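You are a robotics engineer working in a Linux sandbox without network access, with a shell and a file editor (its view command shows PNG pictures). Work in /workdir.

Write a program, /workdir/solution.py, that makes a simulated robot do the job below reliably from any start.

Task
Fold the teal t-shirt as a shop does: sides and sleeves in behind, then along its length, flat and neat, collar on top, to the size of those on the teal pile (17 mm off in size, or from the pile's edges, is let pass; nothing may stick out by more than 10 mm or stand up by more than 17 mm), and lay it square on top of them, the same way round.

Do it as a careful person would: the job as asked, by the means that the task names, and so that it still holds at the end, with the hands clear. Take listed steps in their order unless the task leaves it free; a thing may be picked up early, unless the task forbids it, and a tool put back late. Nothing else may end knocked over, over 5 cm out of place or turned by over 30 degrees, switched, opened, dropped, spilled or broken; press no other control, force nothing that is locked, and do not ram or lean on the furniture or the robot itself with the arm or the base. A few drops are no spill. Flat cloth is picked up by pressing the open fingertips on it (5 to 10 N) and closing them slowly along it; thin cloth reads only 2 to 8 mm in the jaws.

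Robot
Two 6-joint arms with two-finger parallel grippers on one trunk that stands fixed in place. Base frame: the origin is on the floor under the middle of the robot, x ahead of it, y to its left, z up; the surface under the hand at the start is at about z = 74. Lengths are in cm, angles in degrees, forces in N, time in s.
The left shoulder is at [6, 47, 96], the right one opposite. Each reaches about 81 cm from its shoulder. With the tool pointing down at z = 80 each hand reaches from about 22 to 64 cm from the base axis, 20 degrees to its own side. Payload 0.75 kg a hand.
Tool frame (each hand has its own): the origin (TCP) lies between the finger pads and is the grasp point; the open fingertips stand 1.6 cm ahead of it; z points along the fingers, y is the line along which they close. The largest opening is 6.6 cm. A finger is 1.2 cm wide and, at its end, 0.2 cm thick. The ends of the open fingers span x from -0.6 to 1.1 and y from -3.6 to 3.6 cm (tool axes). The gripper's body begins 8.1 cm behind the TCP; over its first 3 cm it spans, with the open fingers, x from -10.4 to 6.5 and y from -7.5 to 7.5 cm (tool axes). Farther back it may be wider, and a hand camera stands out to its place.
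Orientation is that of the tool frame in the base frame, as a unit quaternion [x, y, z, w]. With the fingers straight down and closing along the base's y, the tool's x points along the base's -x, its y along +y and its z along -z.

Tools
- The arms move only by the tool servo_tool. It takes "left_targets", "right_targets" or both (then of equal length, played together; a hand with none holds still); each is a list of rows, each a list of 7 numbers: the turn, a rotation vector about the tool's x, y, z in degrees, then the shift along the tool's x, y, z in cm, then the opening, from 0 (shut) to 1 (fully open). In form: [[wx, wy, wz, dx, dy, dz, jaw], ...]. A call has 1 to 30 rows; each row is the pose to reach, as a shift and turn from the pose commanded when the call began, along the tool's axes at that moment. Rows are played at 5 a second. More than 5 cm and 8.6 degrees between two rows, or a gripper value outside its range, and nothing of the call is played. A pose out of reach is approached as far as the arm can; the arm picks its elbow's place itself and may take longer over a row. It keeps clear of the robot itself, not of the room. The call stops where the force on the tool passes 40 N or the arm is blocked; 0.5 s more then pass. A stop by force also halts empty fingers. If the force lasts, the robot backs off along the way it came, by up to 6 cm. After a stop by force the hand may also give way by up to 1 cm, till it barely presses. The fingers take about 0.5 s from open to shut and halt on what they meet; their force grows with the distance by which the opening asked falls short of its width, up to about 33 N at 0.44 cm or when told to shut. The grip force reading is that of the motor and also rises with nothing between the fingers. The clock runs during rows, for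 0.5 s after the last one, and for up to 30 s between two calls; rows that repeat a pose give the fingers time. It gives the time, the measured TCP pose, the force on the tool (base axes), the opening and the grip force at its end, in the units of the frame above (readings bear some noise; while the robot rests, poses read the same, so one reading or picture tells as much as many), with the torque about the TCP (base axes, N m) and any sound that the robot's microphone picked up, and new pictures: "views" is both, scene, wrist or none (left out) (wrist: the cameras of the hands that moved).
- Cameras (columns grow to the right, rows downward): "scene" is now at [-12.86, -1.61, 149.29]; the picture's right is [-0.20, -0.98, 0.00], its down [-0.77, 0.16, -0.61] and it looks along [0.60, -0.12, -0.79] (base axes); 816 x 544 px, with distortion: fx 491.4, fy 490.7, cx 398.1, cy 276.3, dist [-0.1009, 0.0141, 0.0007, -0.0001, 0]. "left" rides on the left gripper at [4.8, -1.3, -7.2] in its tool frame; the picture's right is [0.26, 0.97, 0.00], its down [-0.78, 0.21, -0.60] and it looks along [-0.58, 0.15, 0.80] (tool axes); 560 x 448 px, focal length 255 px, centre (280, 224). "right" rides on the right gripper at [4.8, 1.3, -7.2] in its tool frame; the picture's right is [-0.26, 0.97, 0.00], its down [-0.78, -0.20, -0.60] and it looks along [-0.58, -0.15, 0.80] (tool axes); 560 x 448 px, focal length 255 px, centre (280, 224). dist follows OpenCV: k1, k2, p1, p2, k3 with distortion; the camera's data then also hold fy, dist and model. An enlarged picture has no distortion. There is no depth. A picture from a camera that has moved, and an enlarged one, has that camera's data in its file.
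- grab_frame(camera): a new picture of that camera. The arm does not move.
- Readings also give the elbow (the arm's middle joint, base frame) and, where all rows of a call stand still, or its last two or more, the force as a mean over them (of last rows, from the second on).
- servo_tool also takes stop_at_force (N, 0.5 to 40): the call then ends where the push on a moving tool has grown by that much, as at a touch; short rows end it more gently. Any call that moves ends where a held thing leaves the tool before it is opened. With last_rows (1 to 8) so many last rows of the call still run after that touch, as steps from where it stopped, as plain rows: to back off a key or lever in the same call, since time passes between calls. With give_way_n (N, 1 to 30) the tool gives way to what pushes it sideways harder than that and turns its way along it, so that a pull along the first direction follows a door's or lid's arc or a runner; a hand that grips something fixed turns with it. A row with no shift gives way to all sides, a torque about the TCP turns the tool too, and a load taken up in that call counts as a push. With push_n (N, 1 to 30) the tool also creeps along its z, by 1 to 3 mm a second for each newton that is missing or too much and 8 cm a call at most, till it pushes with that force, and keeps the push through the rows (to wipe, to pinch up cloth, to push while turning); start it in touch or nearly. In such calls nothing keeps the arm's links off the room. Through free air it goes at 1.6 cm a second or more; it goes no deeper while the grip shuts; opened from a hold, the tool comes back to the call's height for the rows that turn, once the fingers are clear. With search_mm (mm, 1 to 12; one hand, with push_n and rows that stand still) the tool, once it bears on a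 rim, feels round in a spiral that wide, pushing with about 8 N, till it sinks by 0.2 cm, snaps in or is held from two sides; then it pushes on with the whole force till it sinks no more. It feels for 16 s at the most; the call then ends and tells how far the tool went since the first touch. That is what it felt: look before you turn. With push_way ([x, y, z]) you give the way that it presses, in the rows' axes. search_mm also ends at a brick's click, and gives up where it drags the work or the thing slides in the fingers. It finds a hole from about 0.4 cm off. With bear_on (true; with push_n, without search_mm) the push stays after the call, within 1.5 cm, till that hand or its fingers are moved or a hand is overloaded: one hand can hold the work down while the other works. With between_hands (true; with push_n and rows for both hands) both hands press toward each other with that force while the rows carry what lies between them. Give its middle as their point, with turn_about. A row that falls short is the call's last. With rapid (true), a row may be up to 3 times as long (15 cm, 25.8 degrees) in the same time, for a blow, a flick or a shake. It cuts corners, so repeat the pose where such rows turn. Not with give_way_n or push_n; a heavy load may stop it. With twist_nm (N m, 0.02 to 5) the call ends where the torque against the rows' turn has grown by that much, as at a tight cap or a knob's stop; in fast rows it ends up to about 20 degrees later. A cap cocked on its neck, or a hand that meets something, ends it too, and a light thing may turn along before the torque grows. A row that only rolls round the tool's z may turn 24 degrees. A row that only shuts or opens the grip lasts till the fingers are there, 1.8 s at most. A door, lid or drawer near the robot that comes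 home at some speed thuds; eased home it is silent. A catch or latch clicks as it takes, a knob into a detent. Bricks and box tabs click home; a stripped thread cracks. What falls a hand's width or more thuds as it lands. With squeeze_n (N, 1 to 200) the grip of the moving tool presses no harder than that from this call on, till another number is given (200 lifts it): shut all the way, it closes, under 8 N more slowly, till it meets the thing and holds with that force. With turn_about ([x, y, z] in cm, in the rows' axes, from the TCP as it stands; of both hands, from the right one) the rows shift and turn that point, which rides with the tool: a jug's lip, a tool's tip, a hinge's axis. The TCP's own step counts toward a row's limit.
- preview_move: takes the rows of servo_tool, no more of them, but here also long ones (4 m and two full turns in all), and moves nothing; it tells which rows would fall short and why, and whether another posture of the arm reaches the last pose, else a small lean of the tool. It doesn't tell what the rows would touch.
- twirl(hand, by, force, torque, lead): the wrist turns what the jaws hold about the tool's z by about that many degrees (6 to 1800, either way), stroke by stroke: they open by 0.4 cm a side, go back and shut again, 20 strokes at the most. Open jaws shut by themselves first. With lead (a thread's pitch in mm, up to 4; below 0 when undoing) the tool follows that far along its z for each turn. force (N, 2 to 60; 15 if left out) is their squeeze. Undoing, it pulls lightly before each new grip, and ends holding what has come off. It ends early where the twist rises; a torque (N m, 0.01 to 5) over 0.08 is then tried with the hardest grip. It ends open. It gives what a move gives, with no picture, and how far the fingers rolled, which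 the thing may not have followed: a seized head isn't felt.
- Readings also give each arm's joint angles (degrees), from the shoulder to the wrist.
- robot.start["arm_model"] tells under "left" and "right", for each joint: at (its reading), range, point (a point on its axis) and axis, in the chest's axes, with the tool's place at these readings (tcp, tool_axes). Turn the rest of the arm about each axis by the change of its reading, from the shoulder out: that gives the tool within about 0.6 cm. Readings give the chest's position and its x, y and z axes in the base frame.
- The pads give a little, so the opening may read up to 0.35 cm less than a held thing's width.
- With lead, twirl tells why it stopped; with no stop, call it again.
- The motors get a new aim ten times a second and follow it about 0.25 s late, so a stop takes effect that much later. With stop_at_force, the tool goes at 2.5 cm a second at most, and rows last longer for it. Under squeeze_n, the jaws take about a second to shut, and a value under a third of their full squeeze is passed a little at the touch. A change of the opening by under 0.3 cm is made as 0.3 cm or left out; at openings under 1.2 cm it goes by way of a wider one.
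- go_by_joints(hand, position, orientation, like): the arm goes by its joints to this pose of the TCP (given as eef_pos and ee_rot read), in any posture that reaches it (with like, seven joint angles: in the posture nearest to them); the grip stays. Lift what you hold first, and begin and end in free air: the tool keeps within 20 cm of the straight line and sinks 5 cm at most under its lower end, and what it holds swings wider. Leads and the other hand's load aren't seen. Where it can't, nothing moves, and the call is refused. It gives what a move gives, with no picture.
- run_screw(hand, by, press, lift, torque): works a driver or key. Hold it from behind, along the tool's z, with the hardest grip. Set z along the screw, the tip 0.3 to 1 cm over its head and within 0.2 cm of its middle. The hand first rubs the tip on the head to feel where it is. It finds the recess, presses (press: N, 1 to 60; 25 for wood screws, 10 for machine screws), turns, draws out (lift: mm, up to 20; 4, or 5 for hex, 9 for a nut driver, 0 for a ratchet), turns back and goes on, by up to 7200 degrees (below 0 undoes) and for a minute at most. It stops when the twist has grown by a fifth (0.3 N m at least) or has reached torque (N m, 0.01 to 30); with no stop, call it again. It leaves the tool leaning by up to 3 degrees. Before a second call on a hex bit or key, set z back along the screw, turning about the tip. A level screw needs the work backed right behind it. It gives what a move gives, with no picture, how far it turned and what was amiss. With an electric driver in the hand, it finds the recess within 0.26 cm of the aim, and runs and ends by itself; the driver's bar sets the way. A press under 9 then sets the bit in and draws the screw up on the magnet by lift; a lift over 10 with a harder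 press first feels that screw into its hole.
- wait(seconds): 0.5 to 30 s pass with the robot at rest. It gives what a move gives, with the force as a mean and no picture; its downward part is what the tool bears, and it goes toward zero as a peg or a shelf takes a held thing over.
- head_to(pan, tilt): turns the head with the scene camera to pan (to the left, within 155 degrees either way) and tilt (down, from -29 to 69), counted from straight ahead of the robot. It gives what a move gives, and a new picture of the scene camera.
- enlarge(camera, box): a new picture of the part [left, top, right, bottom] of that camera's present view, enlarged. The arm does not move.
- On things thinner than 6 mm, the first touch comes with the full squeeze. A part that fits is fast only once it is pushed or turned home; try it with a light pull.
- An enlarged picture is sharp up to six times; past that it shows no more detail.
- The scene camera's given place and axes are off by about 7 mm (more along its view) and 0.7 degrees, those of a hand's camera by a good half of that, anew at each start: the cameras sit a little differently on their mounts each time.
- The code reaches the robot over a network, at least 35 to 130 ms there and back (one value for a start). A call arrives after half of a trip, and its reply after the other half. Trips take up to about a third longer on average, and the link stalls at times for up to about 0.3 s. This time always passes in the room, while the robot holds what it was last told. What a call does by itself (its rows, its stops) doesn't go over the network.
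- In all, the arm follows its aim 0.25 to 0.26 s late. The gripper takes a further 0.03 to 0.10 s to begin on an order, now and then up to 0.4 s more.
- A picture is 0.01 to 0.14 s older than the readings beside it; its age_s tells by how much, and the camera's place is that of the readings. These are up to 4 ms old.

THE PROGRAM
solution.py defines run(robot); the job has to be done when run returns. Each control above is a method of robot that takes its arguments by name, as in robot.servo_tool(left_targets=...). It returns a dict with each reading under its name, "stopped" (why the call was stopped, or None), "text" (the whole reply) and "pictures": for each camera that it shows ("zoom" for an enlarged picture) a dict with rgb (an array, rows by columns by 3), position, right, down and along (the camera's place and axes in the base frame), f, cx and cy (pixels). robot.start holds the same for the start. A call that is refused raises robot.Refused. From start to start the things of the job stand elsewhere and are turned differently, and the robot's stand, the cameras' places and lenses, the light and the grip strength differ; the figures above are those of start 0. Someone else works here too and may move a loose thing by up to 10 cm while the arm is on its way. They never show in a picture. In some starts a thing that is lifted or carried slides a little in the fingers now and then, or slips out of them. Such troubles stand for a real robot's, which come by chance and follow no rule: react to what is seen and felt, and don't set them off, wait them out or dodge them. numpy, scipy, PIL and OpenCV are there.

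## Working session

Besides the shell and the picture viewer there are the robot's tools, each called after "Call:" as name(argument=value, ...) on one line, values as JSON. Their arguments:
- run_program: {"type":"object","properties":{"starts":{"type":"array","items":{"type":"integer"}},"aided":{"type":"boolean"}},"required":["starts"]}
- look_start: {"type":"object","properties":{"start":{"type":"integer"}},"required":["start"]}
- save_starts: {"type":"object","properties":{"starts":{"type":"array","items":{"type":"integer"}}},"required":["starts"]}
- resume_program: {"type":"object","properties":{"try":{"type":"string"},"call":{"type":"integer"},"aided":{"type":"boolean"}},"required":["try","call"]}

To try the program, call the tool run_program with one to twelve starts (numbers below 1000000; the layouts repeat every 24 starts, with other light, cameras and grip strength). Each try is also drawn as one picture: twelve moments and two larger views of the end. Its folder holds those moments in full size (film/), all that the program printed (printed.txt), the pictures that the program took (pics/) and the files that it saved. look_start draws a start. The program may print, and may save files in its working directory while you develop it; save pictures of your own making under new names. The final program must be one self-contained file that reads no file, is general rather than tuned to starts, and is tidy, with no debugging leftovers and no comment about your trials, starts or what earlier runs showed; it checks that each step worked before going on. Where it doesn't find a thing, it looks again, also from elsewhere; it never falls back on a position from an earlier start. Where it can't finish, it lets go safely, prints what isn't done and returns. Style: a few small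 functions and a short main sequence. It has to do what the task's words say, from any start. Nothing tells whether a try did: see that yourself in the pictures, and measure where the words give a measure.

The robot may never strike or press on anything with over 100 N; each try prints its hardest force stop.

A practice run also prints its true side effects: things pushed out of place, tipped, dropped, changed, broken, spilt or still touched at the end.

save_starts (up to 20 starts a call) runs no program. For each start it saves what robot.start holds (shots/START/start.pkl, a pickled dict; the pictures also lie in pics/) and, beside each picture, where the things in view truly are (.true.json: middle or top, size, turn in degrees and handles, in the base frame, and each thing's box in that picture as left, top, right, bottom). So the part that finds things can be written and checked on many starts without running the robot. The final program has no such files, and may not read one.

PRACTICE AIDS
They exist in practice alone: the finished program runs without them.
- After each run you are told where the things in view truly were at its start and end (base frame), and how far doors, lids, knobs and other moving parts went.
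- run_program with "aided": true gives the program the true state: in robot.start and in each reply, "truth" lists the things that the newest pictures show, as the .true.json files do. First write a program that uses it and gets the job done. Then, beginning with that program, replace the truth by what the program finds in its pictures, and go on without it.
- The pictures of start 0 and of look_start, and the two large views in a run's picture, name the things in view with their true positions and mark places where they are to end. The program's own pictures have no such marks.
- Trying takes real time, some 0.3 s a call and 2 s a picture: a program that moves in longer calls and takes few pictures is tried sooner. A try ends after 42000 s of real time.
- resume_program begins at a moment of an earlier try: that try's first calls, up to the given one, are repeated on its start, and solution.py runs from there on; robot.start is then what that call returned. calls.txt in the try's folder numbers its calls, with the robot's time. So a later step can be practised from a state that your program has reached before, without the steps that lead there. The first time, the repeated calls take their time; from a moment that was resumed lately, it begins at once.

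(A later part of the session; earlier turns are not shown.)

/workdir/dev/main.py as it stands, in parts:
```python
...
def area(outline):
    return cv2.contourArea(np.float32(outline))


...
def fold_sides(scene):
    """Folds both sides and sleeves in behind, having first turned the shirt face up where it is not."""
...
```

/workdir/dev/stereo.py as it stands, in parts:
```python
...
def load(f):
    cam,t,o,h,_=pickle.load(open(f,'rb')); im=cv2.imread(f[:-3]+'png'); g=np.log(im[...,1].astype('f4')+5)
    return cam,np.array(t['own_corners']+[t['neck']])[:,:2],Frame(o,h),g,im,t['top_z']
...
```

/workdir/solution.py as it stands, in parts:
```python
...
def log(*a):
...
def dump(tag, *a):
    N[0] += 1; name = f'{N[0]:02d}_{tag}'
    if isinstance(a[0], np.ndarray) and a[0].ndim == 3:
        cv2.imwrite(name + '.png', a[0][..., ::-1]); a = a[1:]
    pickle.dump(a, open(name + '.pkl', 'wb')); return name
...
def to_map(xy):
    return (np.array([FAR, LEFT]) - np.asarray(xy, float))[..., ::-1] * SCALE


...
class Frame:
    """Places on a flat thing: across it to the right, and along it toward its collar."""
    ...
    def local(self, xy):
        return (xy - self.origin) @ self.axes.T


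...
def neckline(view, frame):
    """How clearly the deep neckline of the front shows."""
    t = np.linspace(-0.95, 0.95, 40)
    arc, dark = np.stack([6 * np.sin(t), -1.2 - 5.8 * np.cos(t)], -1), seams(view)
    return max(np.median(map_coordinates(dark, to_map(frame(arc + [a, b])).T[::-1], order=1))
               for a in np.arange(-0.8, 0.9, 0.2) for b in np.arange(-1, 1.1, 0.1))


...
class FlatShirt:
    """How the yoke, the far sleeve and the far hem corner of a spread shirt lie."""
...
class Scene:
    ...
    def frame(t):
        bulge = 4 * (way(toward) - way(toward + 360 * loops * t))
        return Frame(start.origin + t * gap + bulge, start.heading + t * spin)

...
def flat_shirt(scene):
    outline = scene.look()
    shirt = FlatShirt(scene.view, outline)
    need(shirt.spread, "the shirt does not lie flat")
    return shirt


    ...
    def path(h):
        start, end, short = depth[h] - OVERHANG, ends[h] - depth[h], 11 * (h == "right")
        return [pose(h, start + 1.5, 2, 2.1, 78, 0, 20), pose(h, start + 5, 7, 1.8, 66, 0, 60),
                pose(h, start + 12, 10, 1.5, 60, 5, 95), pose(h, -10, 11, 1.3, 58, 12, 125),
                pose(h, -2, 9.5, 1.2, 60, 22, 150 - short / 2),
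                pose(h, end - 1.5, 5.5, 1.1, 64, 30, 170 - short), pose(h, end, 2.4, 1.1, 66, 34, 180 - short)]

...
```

```bash
cd /workdir && for s in 97 98 100 102 103 104 105 107; do echo "=== $s"; grep "TRUE\|top_z" runs/034_start$s/log.txt | grep "z_" | cut -c1-230 | head -7; done
```

```text
=== 97
[7905|394] 23_z_strip top_z 77.2
[8059|436] 25_z_station TRUE 77.1 [[8.7, -58.2], [9.7, -16.9], [-7.6, -15.9], [-7.2, -58.7]] [  0.05 -59.75] [[-2.7, -17.4], [3.7, -17.1], [-2.6, -46.3], [6.8, -48.7]]
[8346|456] 28_z_drawn TRUE 80.6 [[8.0, -32.6], [7.5, 7.7], [-9.1, 8.2], [-7.9, -33.6]] [ -0.55 -34.35] [[-3.3, 7.0], [3.0, 7.4], [-3.7, -21.0], [5.9, -22.8]]
[8670|477] 30_z_laid TRUE 81.7 [[9.4, 8.5], [-8.5, 11.5], [-9.8, -9.8], [8.6, -10.5]] [-1.05 11.65] [[-4.5, 7.3], [3.0, 7.6], [2.3, -3.7], [-3.0, -4.9]]
[8804|494] 32_z_laid TRUE 81.8 [[8.8, -10.0], [8.5, 9.6], [-8.3, 11.5], [-8.4, -10.7]] [-0.95 11.65] [[-4.5, 7.3], [3.0, 7.6], [2.3, -3.6], [-2.9, -4.9]]
[8816|499] 34_z_laid TRUE 81.8 [[8.9, -10.5], [8.6, 9.1], [-8.2, 11.0], [-8.3, -11.2]] [-0.87 11.24] [[-4.4, 6.8], [3.1, 7.1], [2.4, -4.1], [-2.8, -5.4]]
[8859|510] 35_z_laid TRUE 81.7 [[8.9, -10.4], [9.8, 8.0], [-8.1, 11.2], [-9.2, -10.1]] [-0.71 11.52] [[-4.3, 7.0], [3.2, 7.3], [2.4, -3.9], [-2.8, -5.2]]
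=== 98
[6181|283] 17_z_strip top_z 77.2
[6350|307] 19_z_station TRUE 77.2 [[11.2, -58.8], [10.4, -18.6], [-8.0, -17.4], [-5.9, -59.3]] [  2.71 -59.86] [[-4.9, -18.2], [3.1, -18.2], [-1.2, -47.1], [4.6, -50.1]]
[6655|327] 22_z_drawn TRUE 80.4 [[9.0, -33.7], [9.1, 5.8], [-10.0, 7.3], [-8.1, -33.4]] [  0.44 -34.41] [[-7.6, 7.1], [2.4, 6.4], [-2.9, -21.5], [2.9, -24.4]]
[7076|350] 24_z_laid TRUE 83.5 [[9.2, 7.3], [-9.7, 8.8], [-11.0, -10.5], [8.9, -11.2]] [-0.26  9.89] [[-8.1, 7.6], [2.2, 6.3], [0.3, -5.1], [-4.7, -2.8]]
[7218|365] 26_z_laid TRUE 82.6 [[9.4, 7.7], [-9.4, 8.9], [-10.6, -10.5], [9.2, -10.9]] [-0.06 10.09] [[-7.9, 7.9], [2.5, 6.6], [0.6, -4.8], [-4.4, -2.5]]
[7235|370] 28_z_laid TRUE 82.6 [[10.0, 8.3], [-8.9, 8.6], [-9.1, -10.8], [10.7, -10.2]] [ 0.39 10.26] [[-7.3, 7.7], [3.1, 7.0], [1.8, -4.6], [-3.3, -2.5]]
[7312|382] 29_z_laid TRUE 82.6 [[10.5, -10.4], [10.0, 8.2], [-8.9, 8.6], [-9.3, -10.7]] [ 0.38 10.26] [[-7.3, 7.7], [3.1, 6.8], [1.6, -4.6], [-3.3, -2.7]]
=== 100
[4166|191] 13_z_strip top_z 77.0
[4332|216] 15_z_station TRUE 76.7 [[8.0, -58.7], [9.9, -17.3], [-7.5, -16.8], [-5.4, -60.7]] [ -0.42 -59.61] [[-1.6, -17.4], [4.3, -17.5], [-2.6, -46.7], [7.1, -49.4]]
[4743|236] 18_z_drawn TRUE 80.4 [[8.8, 6.1], [-7.6, 8.1], [-8.9, -33.5], [6.0, -33.3]] [ -2.52 -34.11] [[-3.1, 7.7], [3.5, 6.2], [-4.6, -21.1], [5.1, -23.4]]
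[5283|258] 20_z_laid TRUE 82.4 [[9.1, -10.9], [8.1, 9.9], [-6.3, 11.6], [-10.5, -9.1]] [-0.72 11.39] [[-3.2, 8.0], [4.0, 5.8], [-1.1, -3.5], [-3.8, -5.9]]
[5535|274] 22_z_laid TRUE 81.7 [[9.5, -11.3], [7.7, 10.3], [-6.7, 11.4], [-10.2, -9.4]] [-1.22 11.49] [[-3.5, 8.1], [3.8, 6.2], [-1.0, -3.4], [-3.6, -5.9]]
[5553|279] 24_z_laid TRUE 81.7 [[9.9, -11.7], [8.0, 9.9], [-6.4, 10.9], [-9.8, -9.9]] [-0.91 11.05] [[-3.2, 7.6], [4.1, 5.8], [-0.6, -3.8], [-3.2, -6.4]]
[5661|290] 25_z_laid TRUE 81.7 [[9.9, -11.1], [8.0, 10.3], [-6.4, 11.4], [-10.0, -9.3]] [-0.81 11.55] [[-3.2, 8.1], [4.0, 6.1], [-0.8, -3.4], [-3.3, -5.8]]
=== 102
[4179|218] 13_z_strip top_z 78.8
[4365|244] 15_z_station TRUE 78.8 [[6.5, -59.2], [8.9, -17.9], [-7.7, -16.2], [-9.7, -57.6]] [ -1.44 -59.28] [[-5.9, -17.3], [5.0, -17.9], [-4.9, -47.9], [2.1, -48.0]]
[4792|264] 18_z_drawn TRUE 80.8 [[7.9, -34.4], [8.3, 6.2], [-9.7, 6.3], [-8.3, -33.1]] [  0.08 -34.61] [[-6.5, 6.3], [5.2, 5.6], [-3.7, -23.3], [3.4, -23.1]]
[5443|287] 20_z_laid TRUE 82.4 [[10.1, -11.3], [7.9, 10.2], [-9.5, 8.9], [-8.4, -11.0]] [-0.89 11.24] [[-6.8, 6.0], [5.4, 5.4], [0.3, -4.0], [-5.2, -3.6]]
[5693|303] 22_z_laid TRUE 81.9 [[10.4, -11.1], [7.1, 10.5], [-10.0, 8.1], [-8.0, -11.4]] [-1.71 10.77] [[-6.9, 5.9], [5.3, 5.6], [0.5, -3.9], [-5.0, -3.7]]
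[5712|309] 24_z_laid TRUE 81.9 [[10.9, -10.8], [7.4, 10.8], [-9.6, 8.3], [-7.4, -11.3]] [-1.36 11.01] [[-6.5, 6.1], [5.7, 5.9], [1.0, -3.7], [-4.5, -3.5]]
[5815|320] 25_z_laid TRUE 81.9 [[11.1, -11.0], [7.5, 10.6], [-9.6, 8.1], [-7.1, -11.6]] [-1.29 10.93] [[-6.5, 5.8], [5.7, 5.7], [1.1, -3.9], [-4.4, -3.8]]
=== 103
[4214|201] 13_z_strip top_z 77.0
[4386|226] 15_z_station TRUE 77.0 [[8.4, -59.8], [9.4, -17.9], [-8.2, -17.3], [-6.0, -61.4]] [ -0.47 -60.33] [[-2.9, -17.3], [2.3, -19.2], [-3.8, -48.8], [6.3, -50.1]]
[4778|245] 18_z_drawn TRUE 80.2 [[6.4, -33.0], [8.0, 7.1], [-9.9, 8.1], [-7.9, -34.4]] [ -2.47 -33.43] [[-5.1, 8.8], [2.2, 6.4], [-5.7, -21.8], [4.4, -23.2]]
[5319|267] 20_z_laid TRUE 82.3 [[9.2, -10.5], [8.6, 9.5], [-8.3, 11.2], [-9.8, -9.3]] [-1.07 11.27] [[-5.1, 8.8], [1.9, 6.5], [2.6, -4.2], [-3.6, -5.3]]
[5582|283] 22_z_laid TRUE 82.1 [[9.3, -10.8], [8.6, 9.5], [-9.0, 10.4], [-8.7, -10.0]] [-1.17 11.07] [[-5.1, 8.6], [2.0, 6.5], [2.6, -4.2], [-3.5, -5.3]]
[5601|288] 24_z_laid TRUE 82.1 [[10.5, -10.7], [8.9, 9.6], [-8.7, 9.7], [-7.5, -10.7]] [-0.95 10.72] [[-4.7, 8.0], [2.5, 6.3], [3.5, -4.4], [-2.5, -5.8]]
[5715|300] 25_z_laid TRUE 82.1 [[11.2, -10.0], [8.7, 10.1], [-8.7, 9.6], [-6.9, -10.7]] [-1.05 11.01] [[-4.8, 8.2], [2.4, 6.6], [4.0, -4.0], [-2.1, -5.7]]
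=== 104
[4427|200] 13_z_strip top_z 77.7
[4631|224] 15_z_station TRUE 77.6 [[7.3, -58.6], [8.7, -16.5], [-9.7, -17.0], [-5.5, -60.1]] [ -0.46 -58.89] [[-4.5, -17.2], [3.3, -16.6], [-4.8, -48.3], [5.7, -48.7]]
[4991|243] 18_z_drawn TRUE 80.8 [[6.7, -34.6], [8.9, 5.9], [-9.1, 7.0], [-6.0, -36.1]] [ -1.06 -34.99] [[-4.6, 6.2], [3.5, 6.3], [-5.4, -24.2], [5.2, -24.6]]
[5552|265] 20_z_laid TRUE 82.5 [[4.8, 10.7], [-9.1, 10.5], [-10.9, -10.1], [8.1, -11.6]] [-0.76 10.61] [[-5.2, 6.7], [4.0, 5.8], [-2.9, 1.2], [-6.0, -4.5]]
[5816|280] 22_z_laid TRUE 81.8 [[7.6, 7.5], [-9.2, 10.1], [-10.8, -10.2], [8.2, -12.0]] [-0.96 10.41] [[-5.2, 6.7], [4.0, 5.8], [-2.9, 1.1], [-6.0, -4.7]]
[5834|286] 24_z_laid TRUE 81.8 [[7.5, 8.5], [-9.4, 9.8], [-9.4, -10.6], [9.7, -10.9]] [-1.26 10.72] [[-5.2, 6.7], [4.1, 6.5], [-2.4, 1.3], [-5.1, -4.7]]
[5980|298] 25_z_laid TRUE 81.9 [[9.7, -10.4], [7.8, 8.8], [-9.0, 10.4], [-9.5, -10.1]] [-0.88 11.2 ] [[-4.9, 7.2], [4.4, 6.8], [-2.4, 1.8], [-5.0, -4.3]]
=== 105
[4240|207] 13_z_strip top_z 76.8
[4428|232] 15_z_station TRUE 76.8 [[8.2, -59.5], [9.0, -17.8], [-8.0, -17.0], [-7.1, -60.0]] [ -0.51 -60.35] [[-3.0, -18.3], [3.9, -18.5], [-3.8, -48.1], [5.9, -49.0]]
[4857|254] 18_z_drawn TRUE 80.4 [[7.0, -33.5], [8.8, 7.1], [-8.9, 7.6], [-8.2, -33.7]] [ -1.61 -34.15] [[-3.6, 7.4], [4.3, 6.6], [-4.7, -21.7], [5.0, -22.8]]
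[5476|277] 20_z_laid TRUE 82.0 [[10.4, 8.1], [-8.1, 10.7], [-9.3, -10.3], [9.7, -11.0]] [-0.71 11.55] [[-3.7, 7.3], [4.9, 6.9], [3.7, -3.8], [-3.3, -4.3]]
[5677|292] 22_z_laid TRUE 81.8 [[10.4, 8.1], [-8.2, 10.6], [-8.8, -10.5], [9.7, -11.2]] [-0.81 11.55] [[-3.7, 7.3], [4.9, 6.9], [3.7, -3.8], [-3.3, -4.4]]
[5695|297] 24_z_laid TRUE 81.8 [[10.0, 8.2], [-8.7, 9.7], [-8.1, -11.4], [10.4, -11.1]] [-1.41 11.1 ] [[-4.1, 6.6], [4.6, 6.7], [4.0, -4.0], [-3.0, -5.0]]
[5822|309] 25_z_laid TRUE 81.8 [[10.4, -11.3], [10.0, 8.0], [-8.6, 9.6], [-8.2, -11.6]] [-1.32 10.8 ] [[-4.0, 6.5], [4.6, 6.5], [4.0, -4.2], [-2.9, -5.2]]
=== 107
[4377|226] 13_z_strip top_z 77.2
[4572|251] 15_z_station TRUE 77.2 [[10.1, -58.8], [9.2, -17.2], [-7.5, -16.8], [-4.9, -61.4]] [  0.32 -60.17] [[-1.0, -17.4], [2.9, -18.3], [-2.3, -48.7], [7.4, -49.0]]
[4986|271] 18_z_drawn TRUE 80.3 [[7.4, -33.0], [7.7, 7.3], [-9.3, 7.7], [-7.6, -35.1]] [ -2.38 -34.13] [[-2.9, 7.7], [2.1, 6.6], [-4.6, -22.5], [5.1, -23.2]]
[5588|294] 20_z_laid TRUE 81.9 [[9.3, 8.6], [-9.0, 10.7], [-9.3, -10.4], [9.2, -10.9]] [-0.91 11.42] [[-2.5, 7.6], [1.7, 6.7], [1.8, -3.1], [-2.8, -4.8]]
[5779|309] 22_z_laid TRUE 81.9 [[9.3, 8.6], [-9.0, 10.6], [-8.9, -10.3], [9.6, -10.7]] [-1.01 11.32] [[-2.5, 7.6], [1.7, 6.7], [1.8, -3.1], [-2.8, -4.9]]
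[5798|314] 24_z_laid TRUE 81.9 [[9.5, 8.9], [-8.8, 9.9], [-7.6, -11.0], [10.9, -10.4]] [-0.9  11.01] [[-2.2, 7.2], [2.1, 6.5], [2.8, -3.2], [-1.8, -5.3]]
[5921|327] 25_z_laid TRUE 81.8 [[11.2, -9.5], [9.3, 9.8], [-9.0, 10.3], [-7.4, -10.5]] [-1.13 11.7 ] [[-2.3, 7.7], [1.9, 7.2], [2.8, -2.5], [-1.7, -4.7]]
```

```bash
cd /workdir && cat dev/crop.py dev/mont.py; ls runs/034_start97 runs/034_start106
```

```text
import sys,cv2,numpy as np,pickle
cols,W=int(sys.argv[1]),int(sys.argv[2]); ims=[]
for f in sys.argv[3:]:
    im=cv2.imread(f)[220:740,90:790]; im=np.clip(im*(150/np.percentile(im[...,1],30)).clip(1,2),0,255).astype('u1'); im=cv2.resize(im,(W,W*52//70),interpolation=cv2.INTER_AREA)
    try: a=int(cv2.contourArea(np.float32(pickle.load(open(f[:-3]+'pkl','rb'))[0])))
    except Exception: a=''
    cv2.putText(im,f.replace('runs/','').replace('start','s')[:16]+f' {a}',(3,14),0,.5,(0,0,255),1); ims.append(im)
ims+=[ims[0]*0]*(-len(ims)%cols); cv2.imwrite('/workdir/tmp/a.jpg',np.vstack([np.hstack(ims[i:i+cols]) for i in range(0,len(ims),cols)]))
import sys,cv2,numpy as np,glob
def mont(files,cols,w,out='/workdir/tmp/a.jpg',crop=None):
    ims=[]
    for f in files:
        im=cv2.imread(f) if isinstance(f,str) else f
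        if crop: im=im[crop[1]:crop[3],crop[0]:crop[2]]
        h=int(w*.72); s=min(w/im.shape[1],h/im.shape[0]); im=cv2.resize(im,None,fx=s,fy=s,interpolation=cv2.INTER_AREA)
        c=np.zeros((h,w,3),'u1'); c[:im.shape[0],:im.shape[1]]=im[:h,:w]
        if isinstance(f,str): cv2.putText(c,f.split('runs/')[-1].replace('pics/','').replace('start','s')[:-4],(3,14),0,.45,(0,0,255),1)
        ims.append(c)
    while len(ims)%cols: ims.append(ims[0]*0)
    cv2.imwrite(out,np.vstack([np.hstack(ims[i:i+cols]) for i in range(0,len(ims),cols)]),[1,88])
if __name__=='__main__':
    mont(sys.argv[3:],int(sys.argv[1]),int(sys.argv[2]))
runs/034_start106:
01_cal.pkl
02_start.pkl
02_start.png
03_make_room.pkl
03_make_room.png
04_make_room.pkl
04_make_room.png
05_make_room.pkl
05_make_room.png
06_spread.pkl
06_spread.png
07_spread.pkl
07_spread.png
08_flat_shirt.pkl
08_flat_shirt.png
09_flat_shirt.pkl
09_flat_shirt.png
10_spread.pkl
10_spread.png
11_spread.pkl
11_spread.png
12_spread.pkl
12_spread.png
13_flat_shirt.pkl
13_flat_shirt.png
14_spread.pkl
14_spread.png
15_spread.pkl
15_spread.png
16_spread.pkl
16_spread.png
17_flat_shirt.pkl
17_flat_shirt.png
18_flat_shirt.pkl
18_flat_shirt.png
19_flat_shirt.pkl
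19_flat_shirt.png
20_w_top.pkl
20_w_top.png
21_w_top.pkl
21_w_top.png
calls.txt
film
film.png
log.txt
pics
printed.txt
solution.py

runs/034_start97:
01_cal.pkl
02_start.pkl
02_start.png
03_make_room.pkl
03_make_room.png
04_make_room.pkl
04_make_room.png
05_make_room.pkl
05_make_room.png
06_spread.pkl
06_spread.png
07_spread.pkl
07_spread.png
08_flat_shirt.pkl
08_flat_shirt.png
09_flat_shirt.pkl
09_flat_shirt.png
10_spread.pkl
10_spread.png
11_spread.pkl
11_spread.png
12_spread.pkl
12_spread.png
13_flat_shirt.pkl
13_flat_shirt.png
14_flat_shirt.pkl
14_flat_shirt.png
15_spread.pkl
15_spread.png
16_spread.pkl
16_spread.png
17_spread.pkl
17_spread.png
18_flat_shirt.pkl
18_flat_shirt.png
19_flat_shirt.pkl
19_flat_shirt.png
20_z_held.pkl
20_z_held.png
21_w_left.pkl
21_w_left.png
22_fold_sides.pkl
22_fold_sides.png
23_z_strip.pkl
23_z_strip.png
24_line_up.pkl
24_line_up.png
25_z_station.pkl
25_z_station.png
26_draw_hem_onto_pile.pkl
26_draw_hem_onto_pile.png
27_fold_collar_over.pkl
27_fold_collar_over.png
28_z_drawn.pkl
28_z_drawn.png
29_check_result.pkl
29_check_result.png
30_z_laid.pkl
30_z_laid.png
31_check_result.pkl
31_check_result.png
32_z_laid.pkl
32_z_laid.png
33_w_top.pkl
33_w_top.png
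34_z_laid.pkl
34_z_laid.png
35_z_laid.pkl
35_z_laid.png
36_z_laid.pkl
36_z_laid.png
37_z_laid.pkl
37_z_laid.png
38_z_laid.pkl
38_z_laid.png
39_z_laid.pkl
39_z_laid.png
40_w_top.pkl
40_w_top.png
calls.txt
film
film.png
log.txt
pics
printed.txt
solution.py
```

```bash
cd /workdir && python3 dev/crop.py 3 640 runs/034_start97/{08,09,13,14,18,19}_flat_shirt.png runs/034_start106/{08,09,19}_flat_shirt.png && cp tmp/a.jpg tmp/b.jpg && python3 dev/mont.py 4 480 runs/034_start97/32_z_laid.png runs/034_start98/26_z_laid.png runs/034_start100/22_z_laid.png runs/034_start102/22_z_laid.png runs/034_start103/22_z_laid.png runs/034_start104/22_z_laid.png runs/034_start105/22_z_laid.png runs/034_start107/22_z_laid.png
```

```text
(no output)
```

View /workdir/tmp/b.jpg

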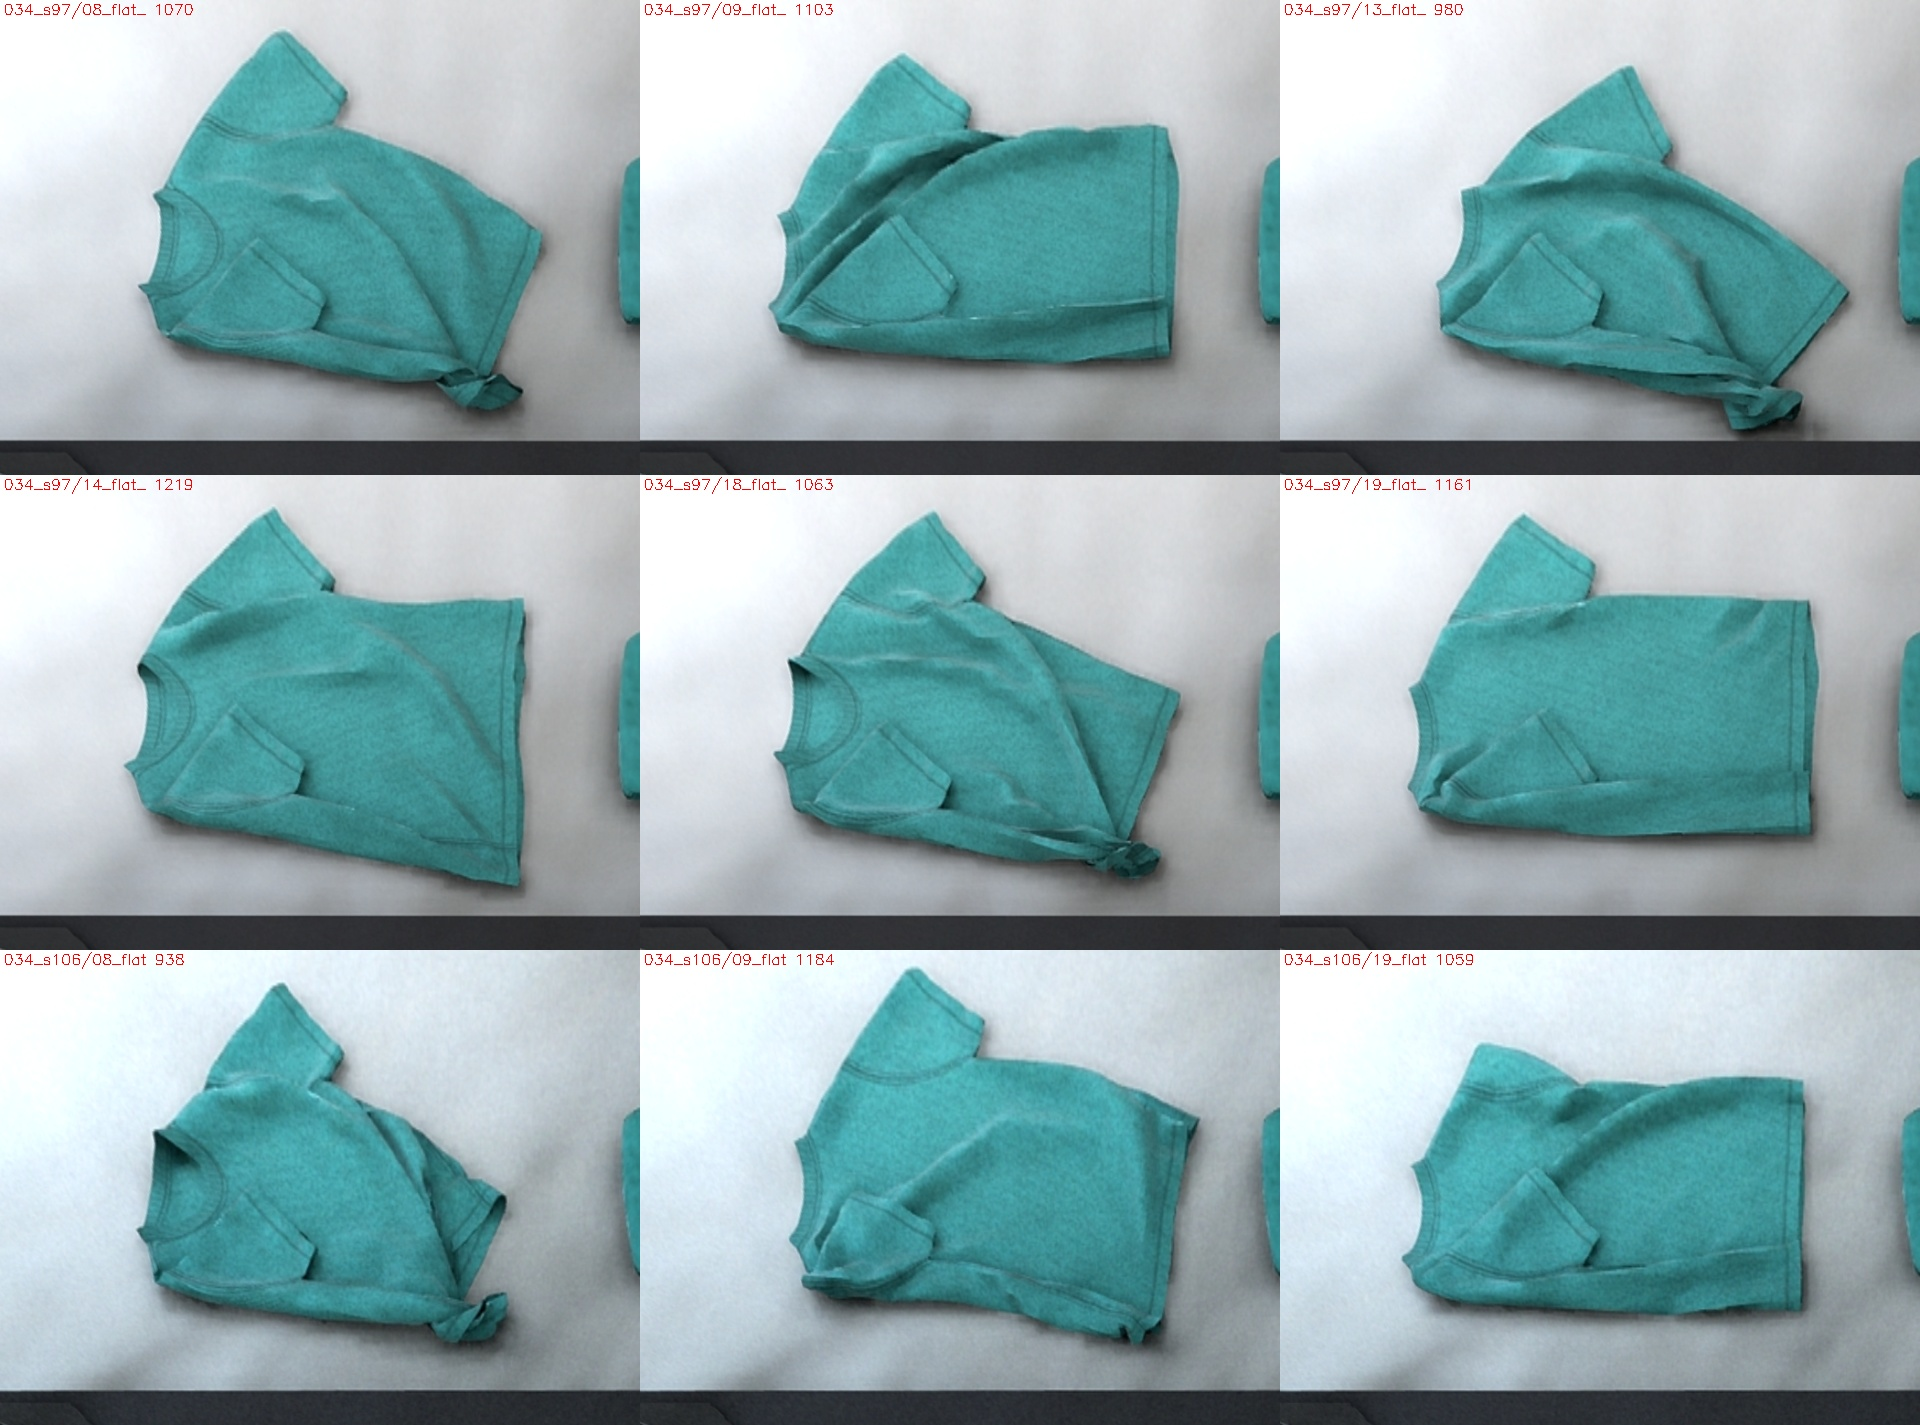

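View /workdir/tmp/a.jpg

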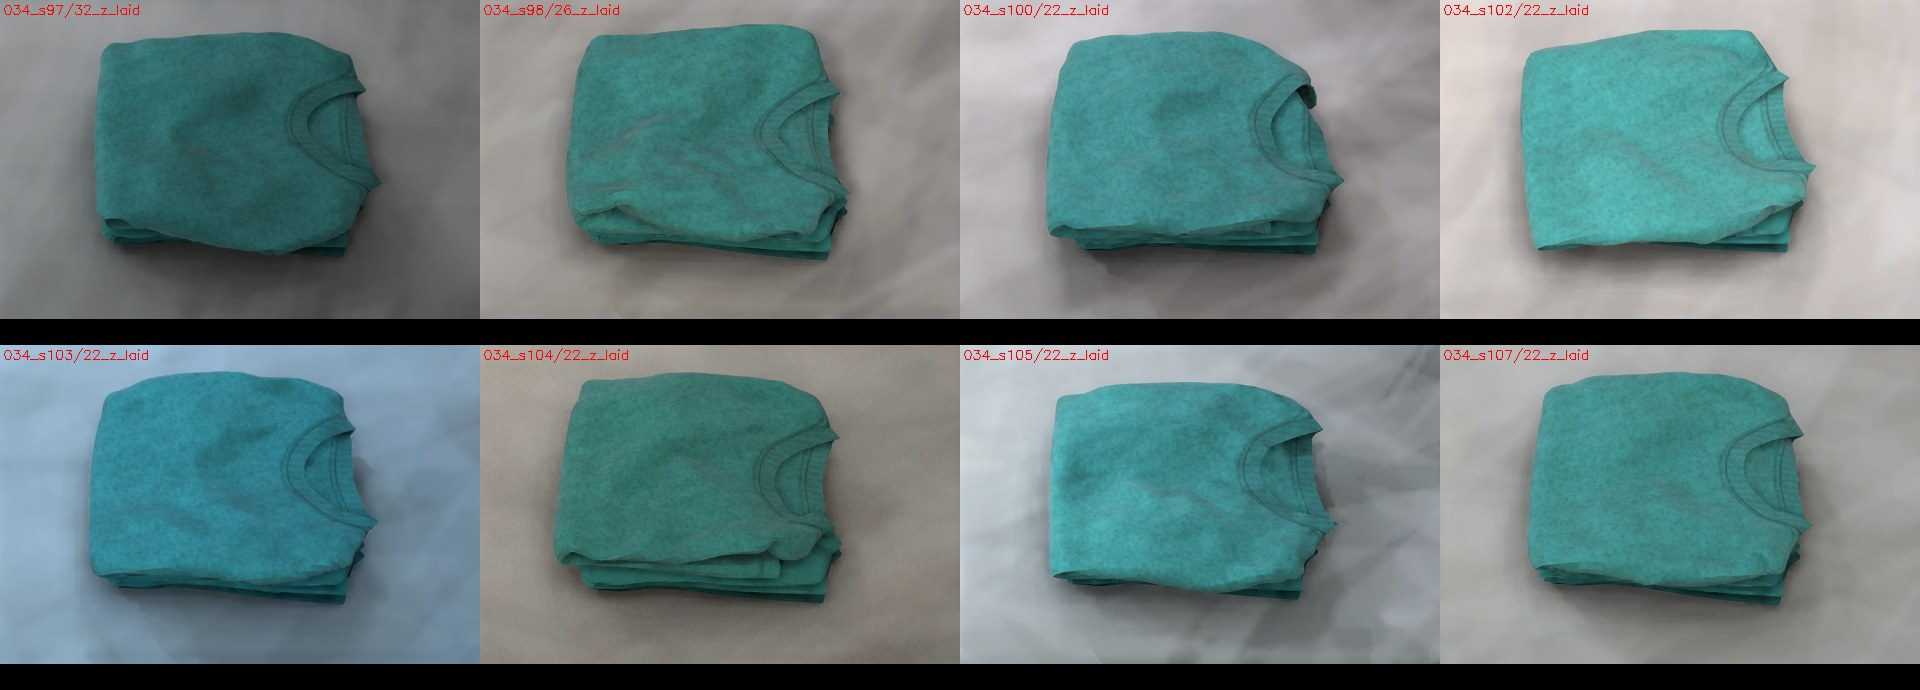

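```bash
cd /workdir && cat > dev/facedata.py <<'E'
import sys,glob,pickle,cv2,numpy as np,os
os.chdir('/workdir/tmp'); sys.path.insert(0,'/workdir')
import solution as S; from solution import *
S.log=lambda *a:0
D=[]
for f in sorted(glob.glob('/workdir/runs/03[1-9]_*/*flat_shirt.pkl')+glob.glob('/workdir/runs/04*/*flat_shirt.pkl')):
    o,t,*_=pickle.load(open(f,'rb')); v=cv2.imread(f[:-3]+'png')[...,::-1]
    if t is None: continue
    s=FlatShirt(v,o)
    if not s.spread: continue
    c=s.top.local(np.array(t['own_corners'])[:,:2]); u,w=np.meshgrid(np.arange(-12,12,.1),np.arange(4,-14,-.1)); p=to_map(s.top(np.dstack([u,w]))).astype('f4')
    D.append((f.split('runs/')[1][:-15],int(c[0,0]>c[1,0]),neckline(v,s.top),cv2.remap(v,p[...,0],p[...,1],cv2.INTER_LINEAR),v,s.top.origin,s.top.heading))
pickle.dump(D,open('face.pkl','wb'))
for k in (0,1): print(k,np.sort([d[2] for d in D if d[1]==k]).round(3))
E
python3 dev/facedata.py
```

```text
0 [0.02 0.02 0.04 0.04 0.04 0.04 0.05 0.05 0.05 0.05 0.05 0.05 0.05]
1 [0.01 0.01 0.01 0.01 0.01 0.01 0.01 0.01 0.01 0.01 0.01 0.01 0.02 0.02]
```

```bash
cd /workdir && ls runs/031_start85 | head -40 | tr '\n' ' '; ls runs/ | cut -c1-3 | uniq -c | tr '\n' ' '; ls runs/027_start62 runs/015_start50 | tr '\n' ' '
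```

```text
01_cal.pkl 02_start.pkl 02_start.png 03_make_room.pkl 03_make_room.png 04_make_room.pkl 04_make_room.png 05_make_room.pkl 05_make_room.png 06_spread.pkl 06_spread.png 07_spread.pkl 07_spread.png 08_fold_sides.pkl 08_fold_sides.png 09_fold_sides.pkl 09_fold_sides.png 10_fold_sides.pkl 10_fold_sides.png 11_z_strip.pkl 11_z_strip.png 12_line_up.pkl 12_line_up.png 13_z_station.pkl 13_z_station.png 14_draw_hem_onto_pile.pkl 14_draw_hem_onto_pile.png 15_fold_collar_over.pkl 15_fold_collar_over.png 16_z_drawn.pkl 16_z_drawn.png 17_check_result.pkl 17_check_result.png 18_z_laid.pkl 18_z_laid.png 19_check_result.pkl 19_check_result.png 20_z_laid.pkl 20_z_laid.png 21_w_side.pkl       1 002       1 004       4 005      12 006      12 007       1 008       1 009      12 010       1 011       1 012      12 013       1 014      12 015       1 016       1 017       1 018       1 019       1 020       1 021       1 022       1 023       1 024       1 025       1 026      12 027      12 028       8 029       8 030      12 031       1 032       1 033      12 034 runs/015_start50: 01_cal.pkl 02_start.pkl 02_start.png 03_z_pile.pkl 03_z_pile.png 04_cigar.pkl 04_cigar.png 05_held.pkl 05_held.png 06_diag.pkl 06_diag.png 07_flip.pkl 07_flip.png 08_z_collar.pkl 08_z_collar.png 09_oneside.pkl 09_oneside.png 10_z_oneside.pkl 10_z_oneside.png 11_strip.pkl 11_strip.png 12_z_strip.pkl 12_z_strip.png 13_end.pkl 13_end.png 14_z_end.pkl 14_z_end.png calls.txt film film.png log.txt pics printed.txt solution.py  runs/027_start62: 01_cal.pkl 02_start.pkl 02_start.png 03_make_room.pkl 03_make_room.png 04_make_room.pkl 04_make_room.png 05_make_room.pkl 05_make_room.png 06_spread.pkl 06_spread.png 07_spread.pkl 07_spread.png 08_fold_sides.pkl 08_fold_sides.png 09_fold_sides.pkl 09_fold_sides.png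 10_fold_sides.pkl 10_fold_sides.png 11_z_strip.pkl 11_z_strip.png 12_line_up.pkl 12_line_up.png 13_z_station.pkl 13_z_station.png 14_draw_hem_onto_pile.pkl 14_draw_hem_onto_pile.png 15_fold_collar_over.pkl 15_fold_collar_over.png 16_z_drawn.pkl 16_z_drawn.png 17_check_result.pkl 17_check_result.png 18_z_laid.pkl 18_z_laid.png 19_check_result.pkl 19_check_result.png 20_z_laid.pkl 20_z_laid.png calls.txt film film.png log.txt pics printed.txt solution.py 
```

```bash
cd /workdir && python3 - <<'E'
s=open('dev/facedata.py').read()
s=s.replace("glob.glob('/workdir/runs/04*/*flat_shirt.pkl'))","glob.glob('/workdir/runs/04*/*flat_shirt.pkl')+glob.glob('/workdir/runs/0[23]*/*fold_sides.pkl')+glob.glob('/workdir/runs/01[0-9]*/??_flip*.pkl')+glob.glob('/workdir/runs/01[0-9]*/??_oneside*.pkl'))")
s=s.replace("    if t is None: continue","    if not isinstance(t,dict) or v.shape[:2]!=(740,1360) or area(o)<900: continue")
s=s.replace("o,t,*_=pickle.load(open(f,'rb'));","o,t,*_=(*pickle.load(open(f,'rb')),None,None);")
s=s.replace("[:-15]","[:15]").replace(".round(3))",".round(3).tolist())")
open('dev/facedata.py','w').write(s)
E
python3 dev/facedata.py
```

```text
0 [0.004000000189989805, 0.01600000075995922, 0.017000000923871994, 0.02199999988079071, 0.029999999329447746, 0.032999999821186066, 0.03400000184774399, 0.03400000184774399, 0.03500000014901161, 0.035999998450279236, 0.035999998450279236, 0.035999998450279236, 0.035999998450279236, 0.03700000047683716, 0.03799999877810478, 0.039000000804662704, 0.03999999910593033, 0.04100000113248825, 0.04100000113248825, 0.04100000113248825, 0.04100000113248825, 0.04100000113248825, 0.04100000113248825, 0.04100000113248825, 0.041999999433755875, 0.041999999433755875, 0.041999999433755875, 0.0430000014603138, 0.0430000014603138, 0.0430000014603138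, 0.04399999976158142, 0.04500000178813934, 0.04500000178813934, 0.04500000178813934, 0.04500000178813934, 0.04500000178813934, 0.04600000008940697, 0.04600000008940697, 0.04600000008940697, 0.04699999839067459, 0.04800000041723251, 0.04800000041723251, 0.04800000041723251, 0.04800000041723251, 0.04899999871850014, 0.04899999871850014, 0.05000000074505806, 0.05000000074505806, 0.05000000074505806, 0.05000000074505806, 0.05000000074505806, 0.050999999046325684, 0.050999999046325684, 0.050999999046325684, 0.052000001072883606, 0.052000001072883606, 0.05299999937415123, 0.054999999701976776, 0.0560000017285347, 0.057999998331069946, 0.05900000035762787, 0.05999999865889549, 0.05999999865889549, 0.06199999898672104, 0.06800000369548798]
1 [0.004999999888241291, 0.004999999888241291, 0.006000000052154064, 0.006000000052154064, 0.006000000052154064, 0.006000000052154064, 0.006000000052154064, 0.007000000216066837, 0.007000000216066837, 0.007000000216066837, 0.007000000216066837, 0.007000000216066837, 0.007000000216066837, 0.007000000216066837, 0.007000000216066837, 0.007000000216066837, 0.007000000216066837, 0.007000000216066837, 0.00800000037997961, 0.00800000037997961, 0.00800000037997961, 0.00800000037997961, 0.00800000037997961, 0.00800000037997961, 0.00800000037997961, 0.008999999612569809, 0.008999999612569809, 0.008999999612569809, 0.008999999612569809, 0.009999999776482582, 0.009999999776482582, 0.009999999776482582, 0.009999999776482582, 0.010999999940395355, 0.010999999940395355, 0.010999999940395355, 0.010999999940395355, 0.010999999940395355, 0.012000000104308128, 0.012000000104308128, 0.012000000104308128, 0.012000000104308128, 0.013000000268220901, 0.013000000268220901, 0.013000000268220901, 0.013000000268220901, 0.014000000432133675, 0.014000000432133675, 0.014000000432133675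, 0.014000000432133675, 0.01600000075995922, 0.01600000075995922, 0.01600000075995922, 0.01600000075995922, 0.017999999225139618, 0.019999999552965164, 0.019999999552965164, 0.023000000044703484, 0.024000000208616257, 0.027000000700354576, 0.027000000700354576, 0.02800000086426735]
```

```bash
cd /workdir && cat > dev/facetest.py <<'E'
import sys,pickle,cv2,numpy as np,os
os.chdir('/workdir/tmp'); sys.path.insert(0,'/workdir')
import solution as S; from solution import *
D=pickle.load(open('face.pkl','rb')); y=np.array([d[1]==0 for d in D])
def neck(view,frame,span=.9,gap=3,lo=4.4,hi=7.6,sm=1.5,cap=.05,n=31):
    t,r=np.meshgrid(np.linspace(-span,span,n),np.arange(lo-gap/10,hi+gap/10,.1),indexing='ij')
    grey=np.log(cv2.GaussianBlur(view[...,1:].mean(2),(0,0),.8)+5)
    polar=map_coordinates(grey,np.moveaxis(to_map(frame(np.dstack([r*np.sin(t),-1.2-r*np.cos(t)]))),-1,0)[::-1],order=1)
    dark=np.clip(np.minimum(polar[:,2*gap:],polar[:,:-2*gap])-polar[:,gap:-gap],-cap,cap)
    best=0*dark[0]
    for row in dark: best=row+cv2.dilate(best,np.ones((3,1))).ravel()
    return best.max()/len(dark)
for kw in [{},dict(gap=2),dict(gap=4),dict(cap=.03),dict(cap=.1),dict(span=.7),dict(span=1.1),dict(n=21),dict(n=41),dict(lo=3.8),dict(lo=5)]:
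    s=np.array([neck(d[4],Frame(d[5],d[6]),**kw) for d in D])*1000
    print(kw,np.sort(s[y])[:6].round(1),np.median(s[y]).round(1),'|',np.sort(s[~y])[-5:].round(1),np.median(s[~y]).round(1))
s=np.array([neck(d[4],Frame(d[5],d[6])) for d in D])*1000
o=list(np.where(y)[0][np.argsort(s[y])[:8]])+list(np.where(~y)[0][np.argsort(-s[~y])[:8]]); ims=[]
for i in o:
    im=cv2.resize(np.ascontiguousarray(D[i][3][...,::-1]),None,fx=2,fy=2); cv2.putText(im,f'{D[i][0]} {s[i]:.0f} {D[i][2]*1000:.0f}',(3,20),0,.6,(0,0,255),2); ims.append(im)
cv2.imwrite('a.jpg',np.vstack([np.hstack(ims[i:i+4]) for i in range(0,16,4)]))
E
python3 dev/facetest.py
```

```text
{} [ 5.9 25.  35.3 39.4 39.9 42.3] 47.7 | [18.7 21.1 21.6 24.1 29.8] 9.7
{'gap': 2} [ 1.9 18.  27.3 28.  29.5 29.9] 39.9 | [11.4 12.7 13.1 15.9 16.4] 4.2
{'gap': 4} [10.7 29.9 35.4 40.5 42.7 43.6] 47.9 | [24.1 24.5 25.1 26.4 34.2] 12.8
{'cap': 0.03} [ 5.1 16.6 23.5 25.5 25.7 26.8] 29.9 | [14.6 15.1 15.2 16.5 20.7] 8.3
{'cap': 0.1} [ 6.1 39.2 50.1 50.6 54.3 54.9] 70.9 | [23.2 25.3 26.8 34.3 38.5] 10.6
{'span': 0.7} [10.2 25.3 40.5 40.8 41.6 41.8] 47.7 | [23.1 25.4 25.6 25.7 36.3] 11.8
{'span': 1.1} [ 3.9 22.9 34.9 36.9 38.2 38.7] 48.3 | [14.5 14.7 15.9 19.7 20.2] 7.7
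{'n': 21} [ 0.8 19.3 25.  25.5 27.  29.1] 47.5 | [13.1 14.  16.2 17.3 20. ] 7.0
{'n': 41} [ 9.1 28.2 38.7 41.  42.5 42.7] 48.2 | [24.1 24.5 24.5 25.7 34.7] 12.6
{'lo': 3.8} [25.  35.3 39.4 39.9 42.3 42.5] 47.7 | [22.9 22.9 23.5 24.7 29.8] 12.6
{'lo': 5} [ 5.9  6.6 10.7 11.1 13.1 13.2] 47.1 | [15.7 16.1 16.7 18.7 21.6] 6.9
```

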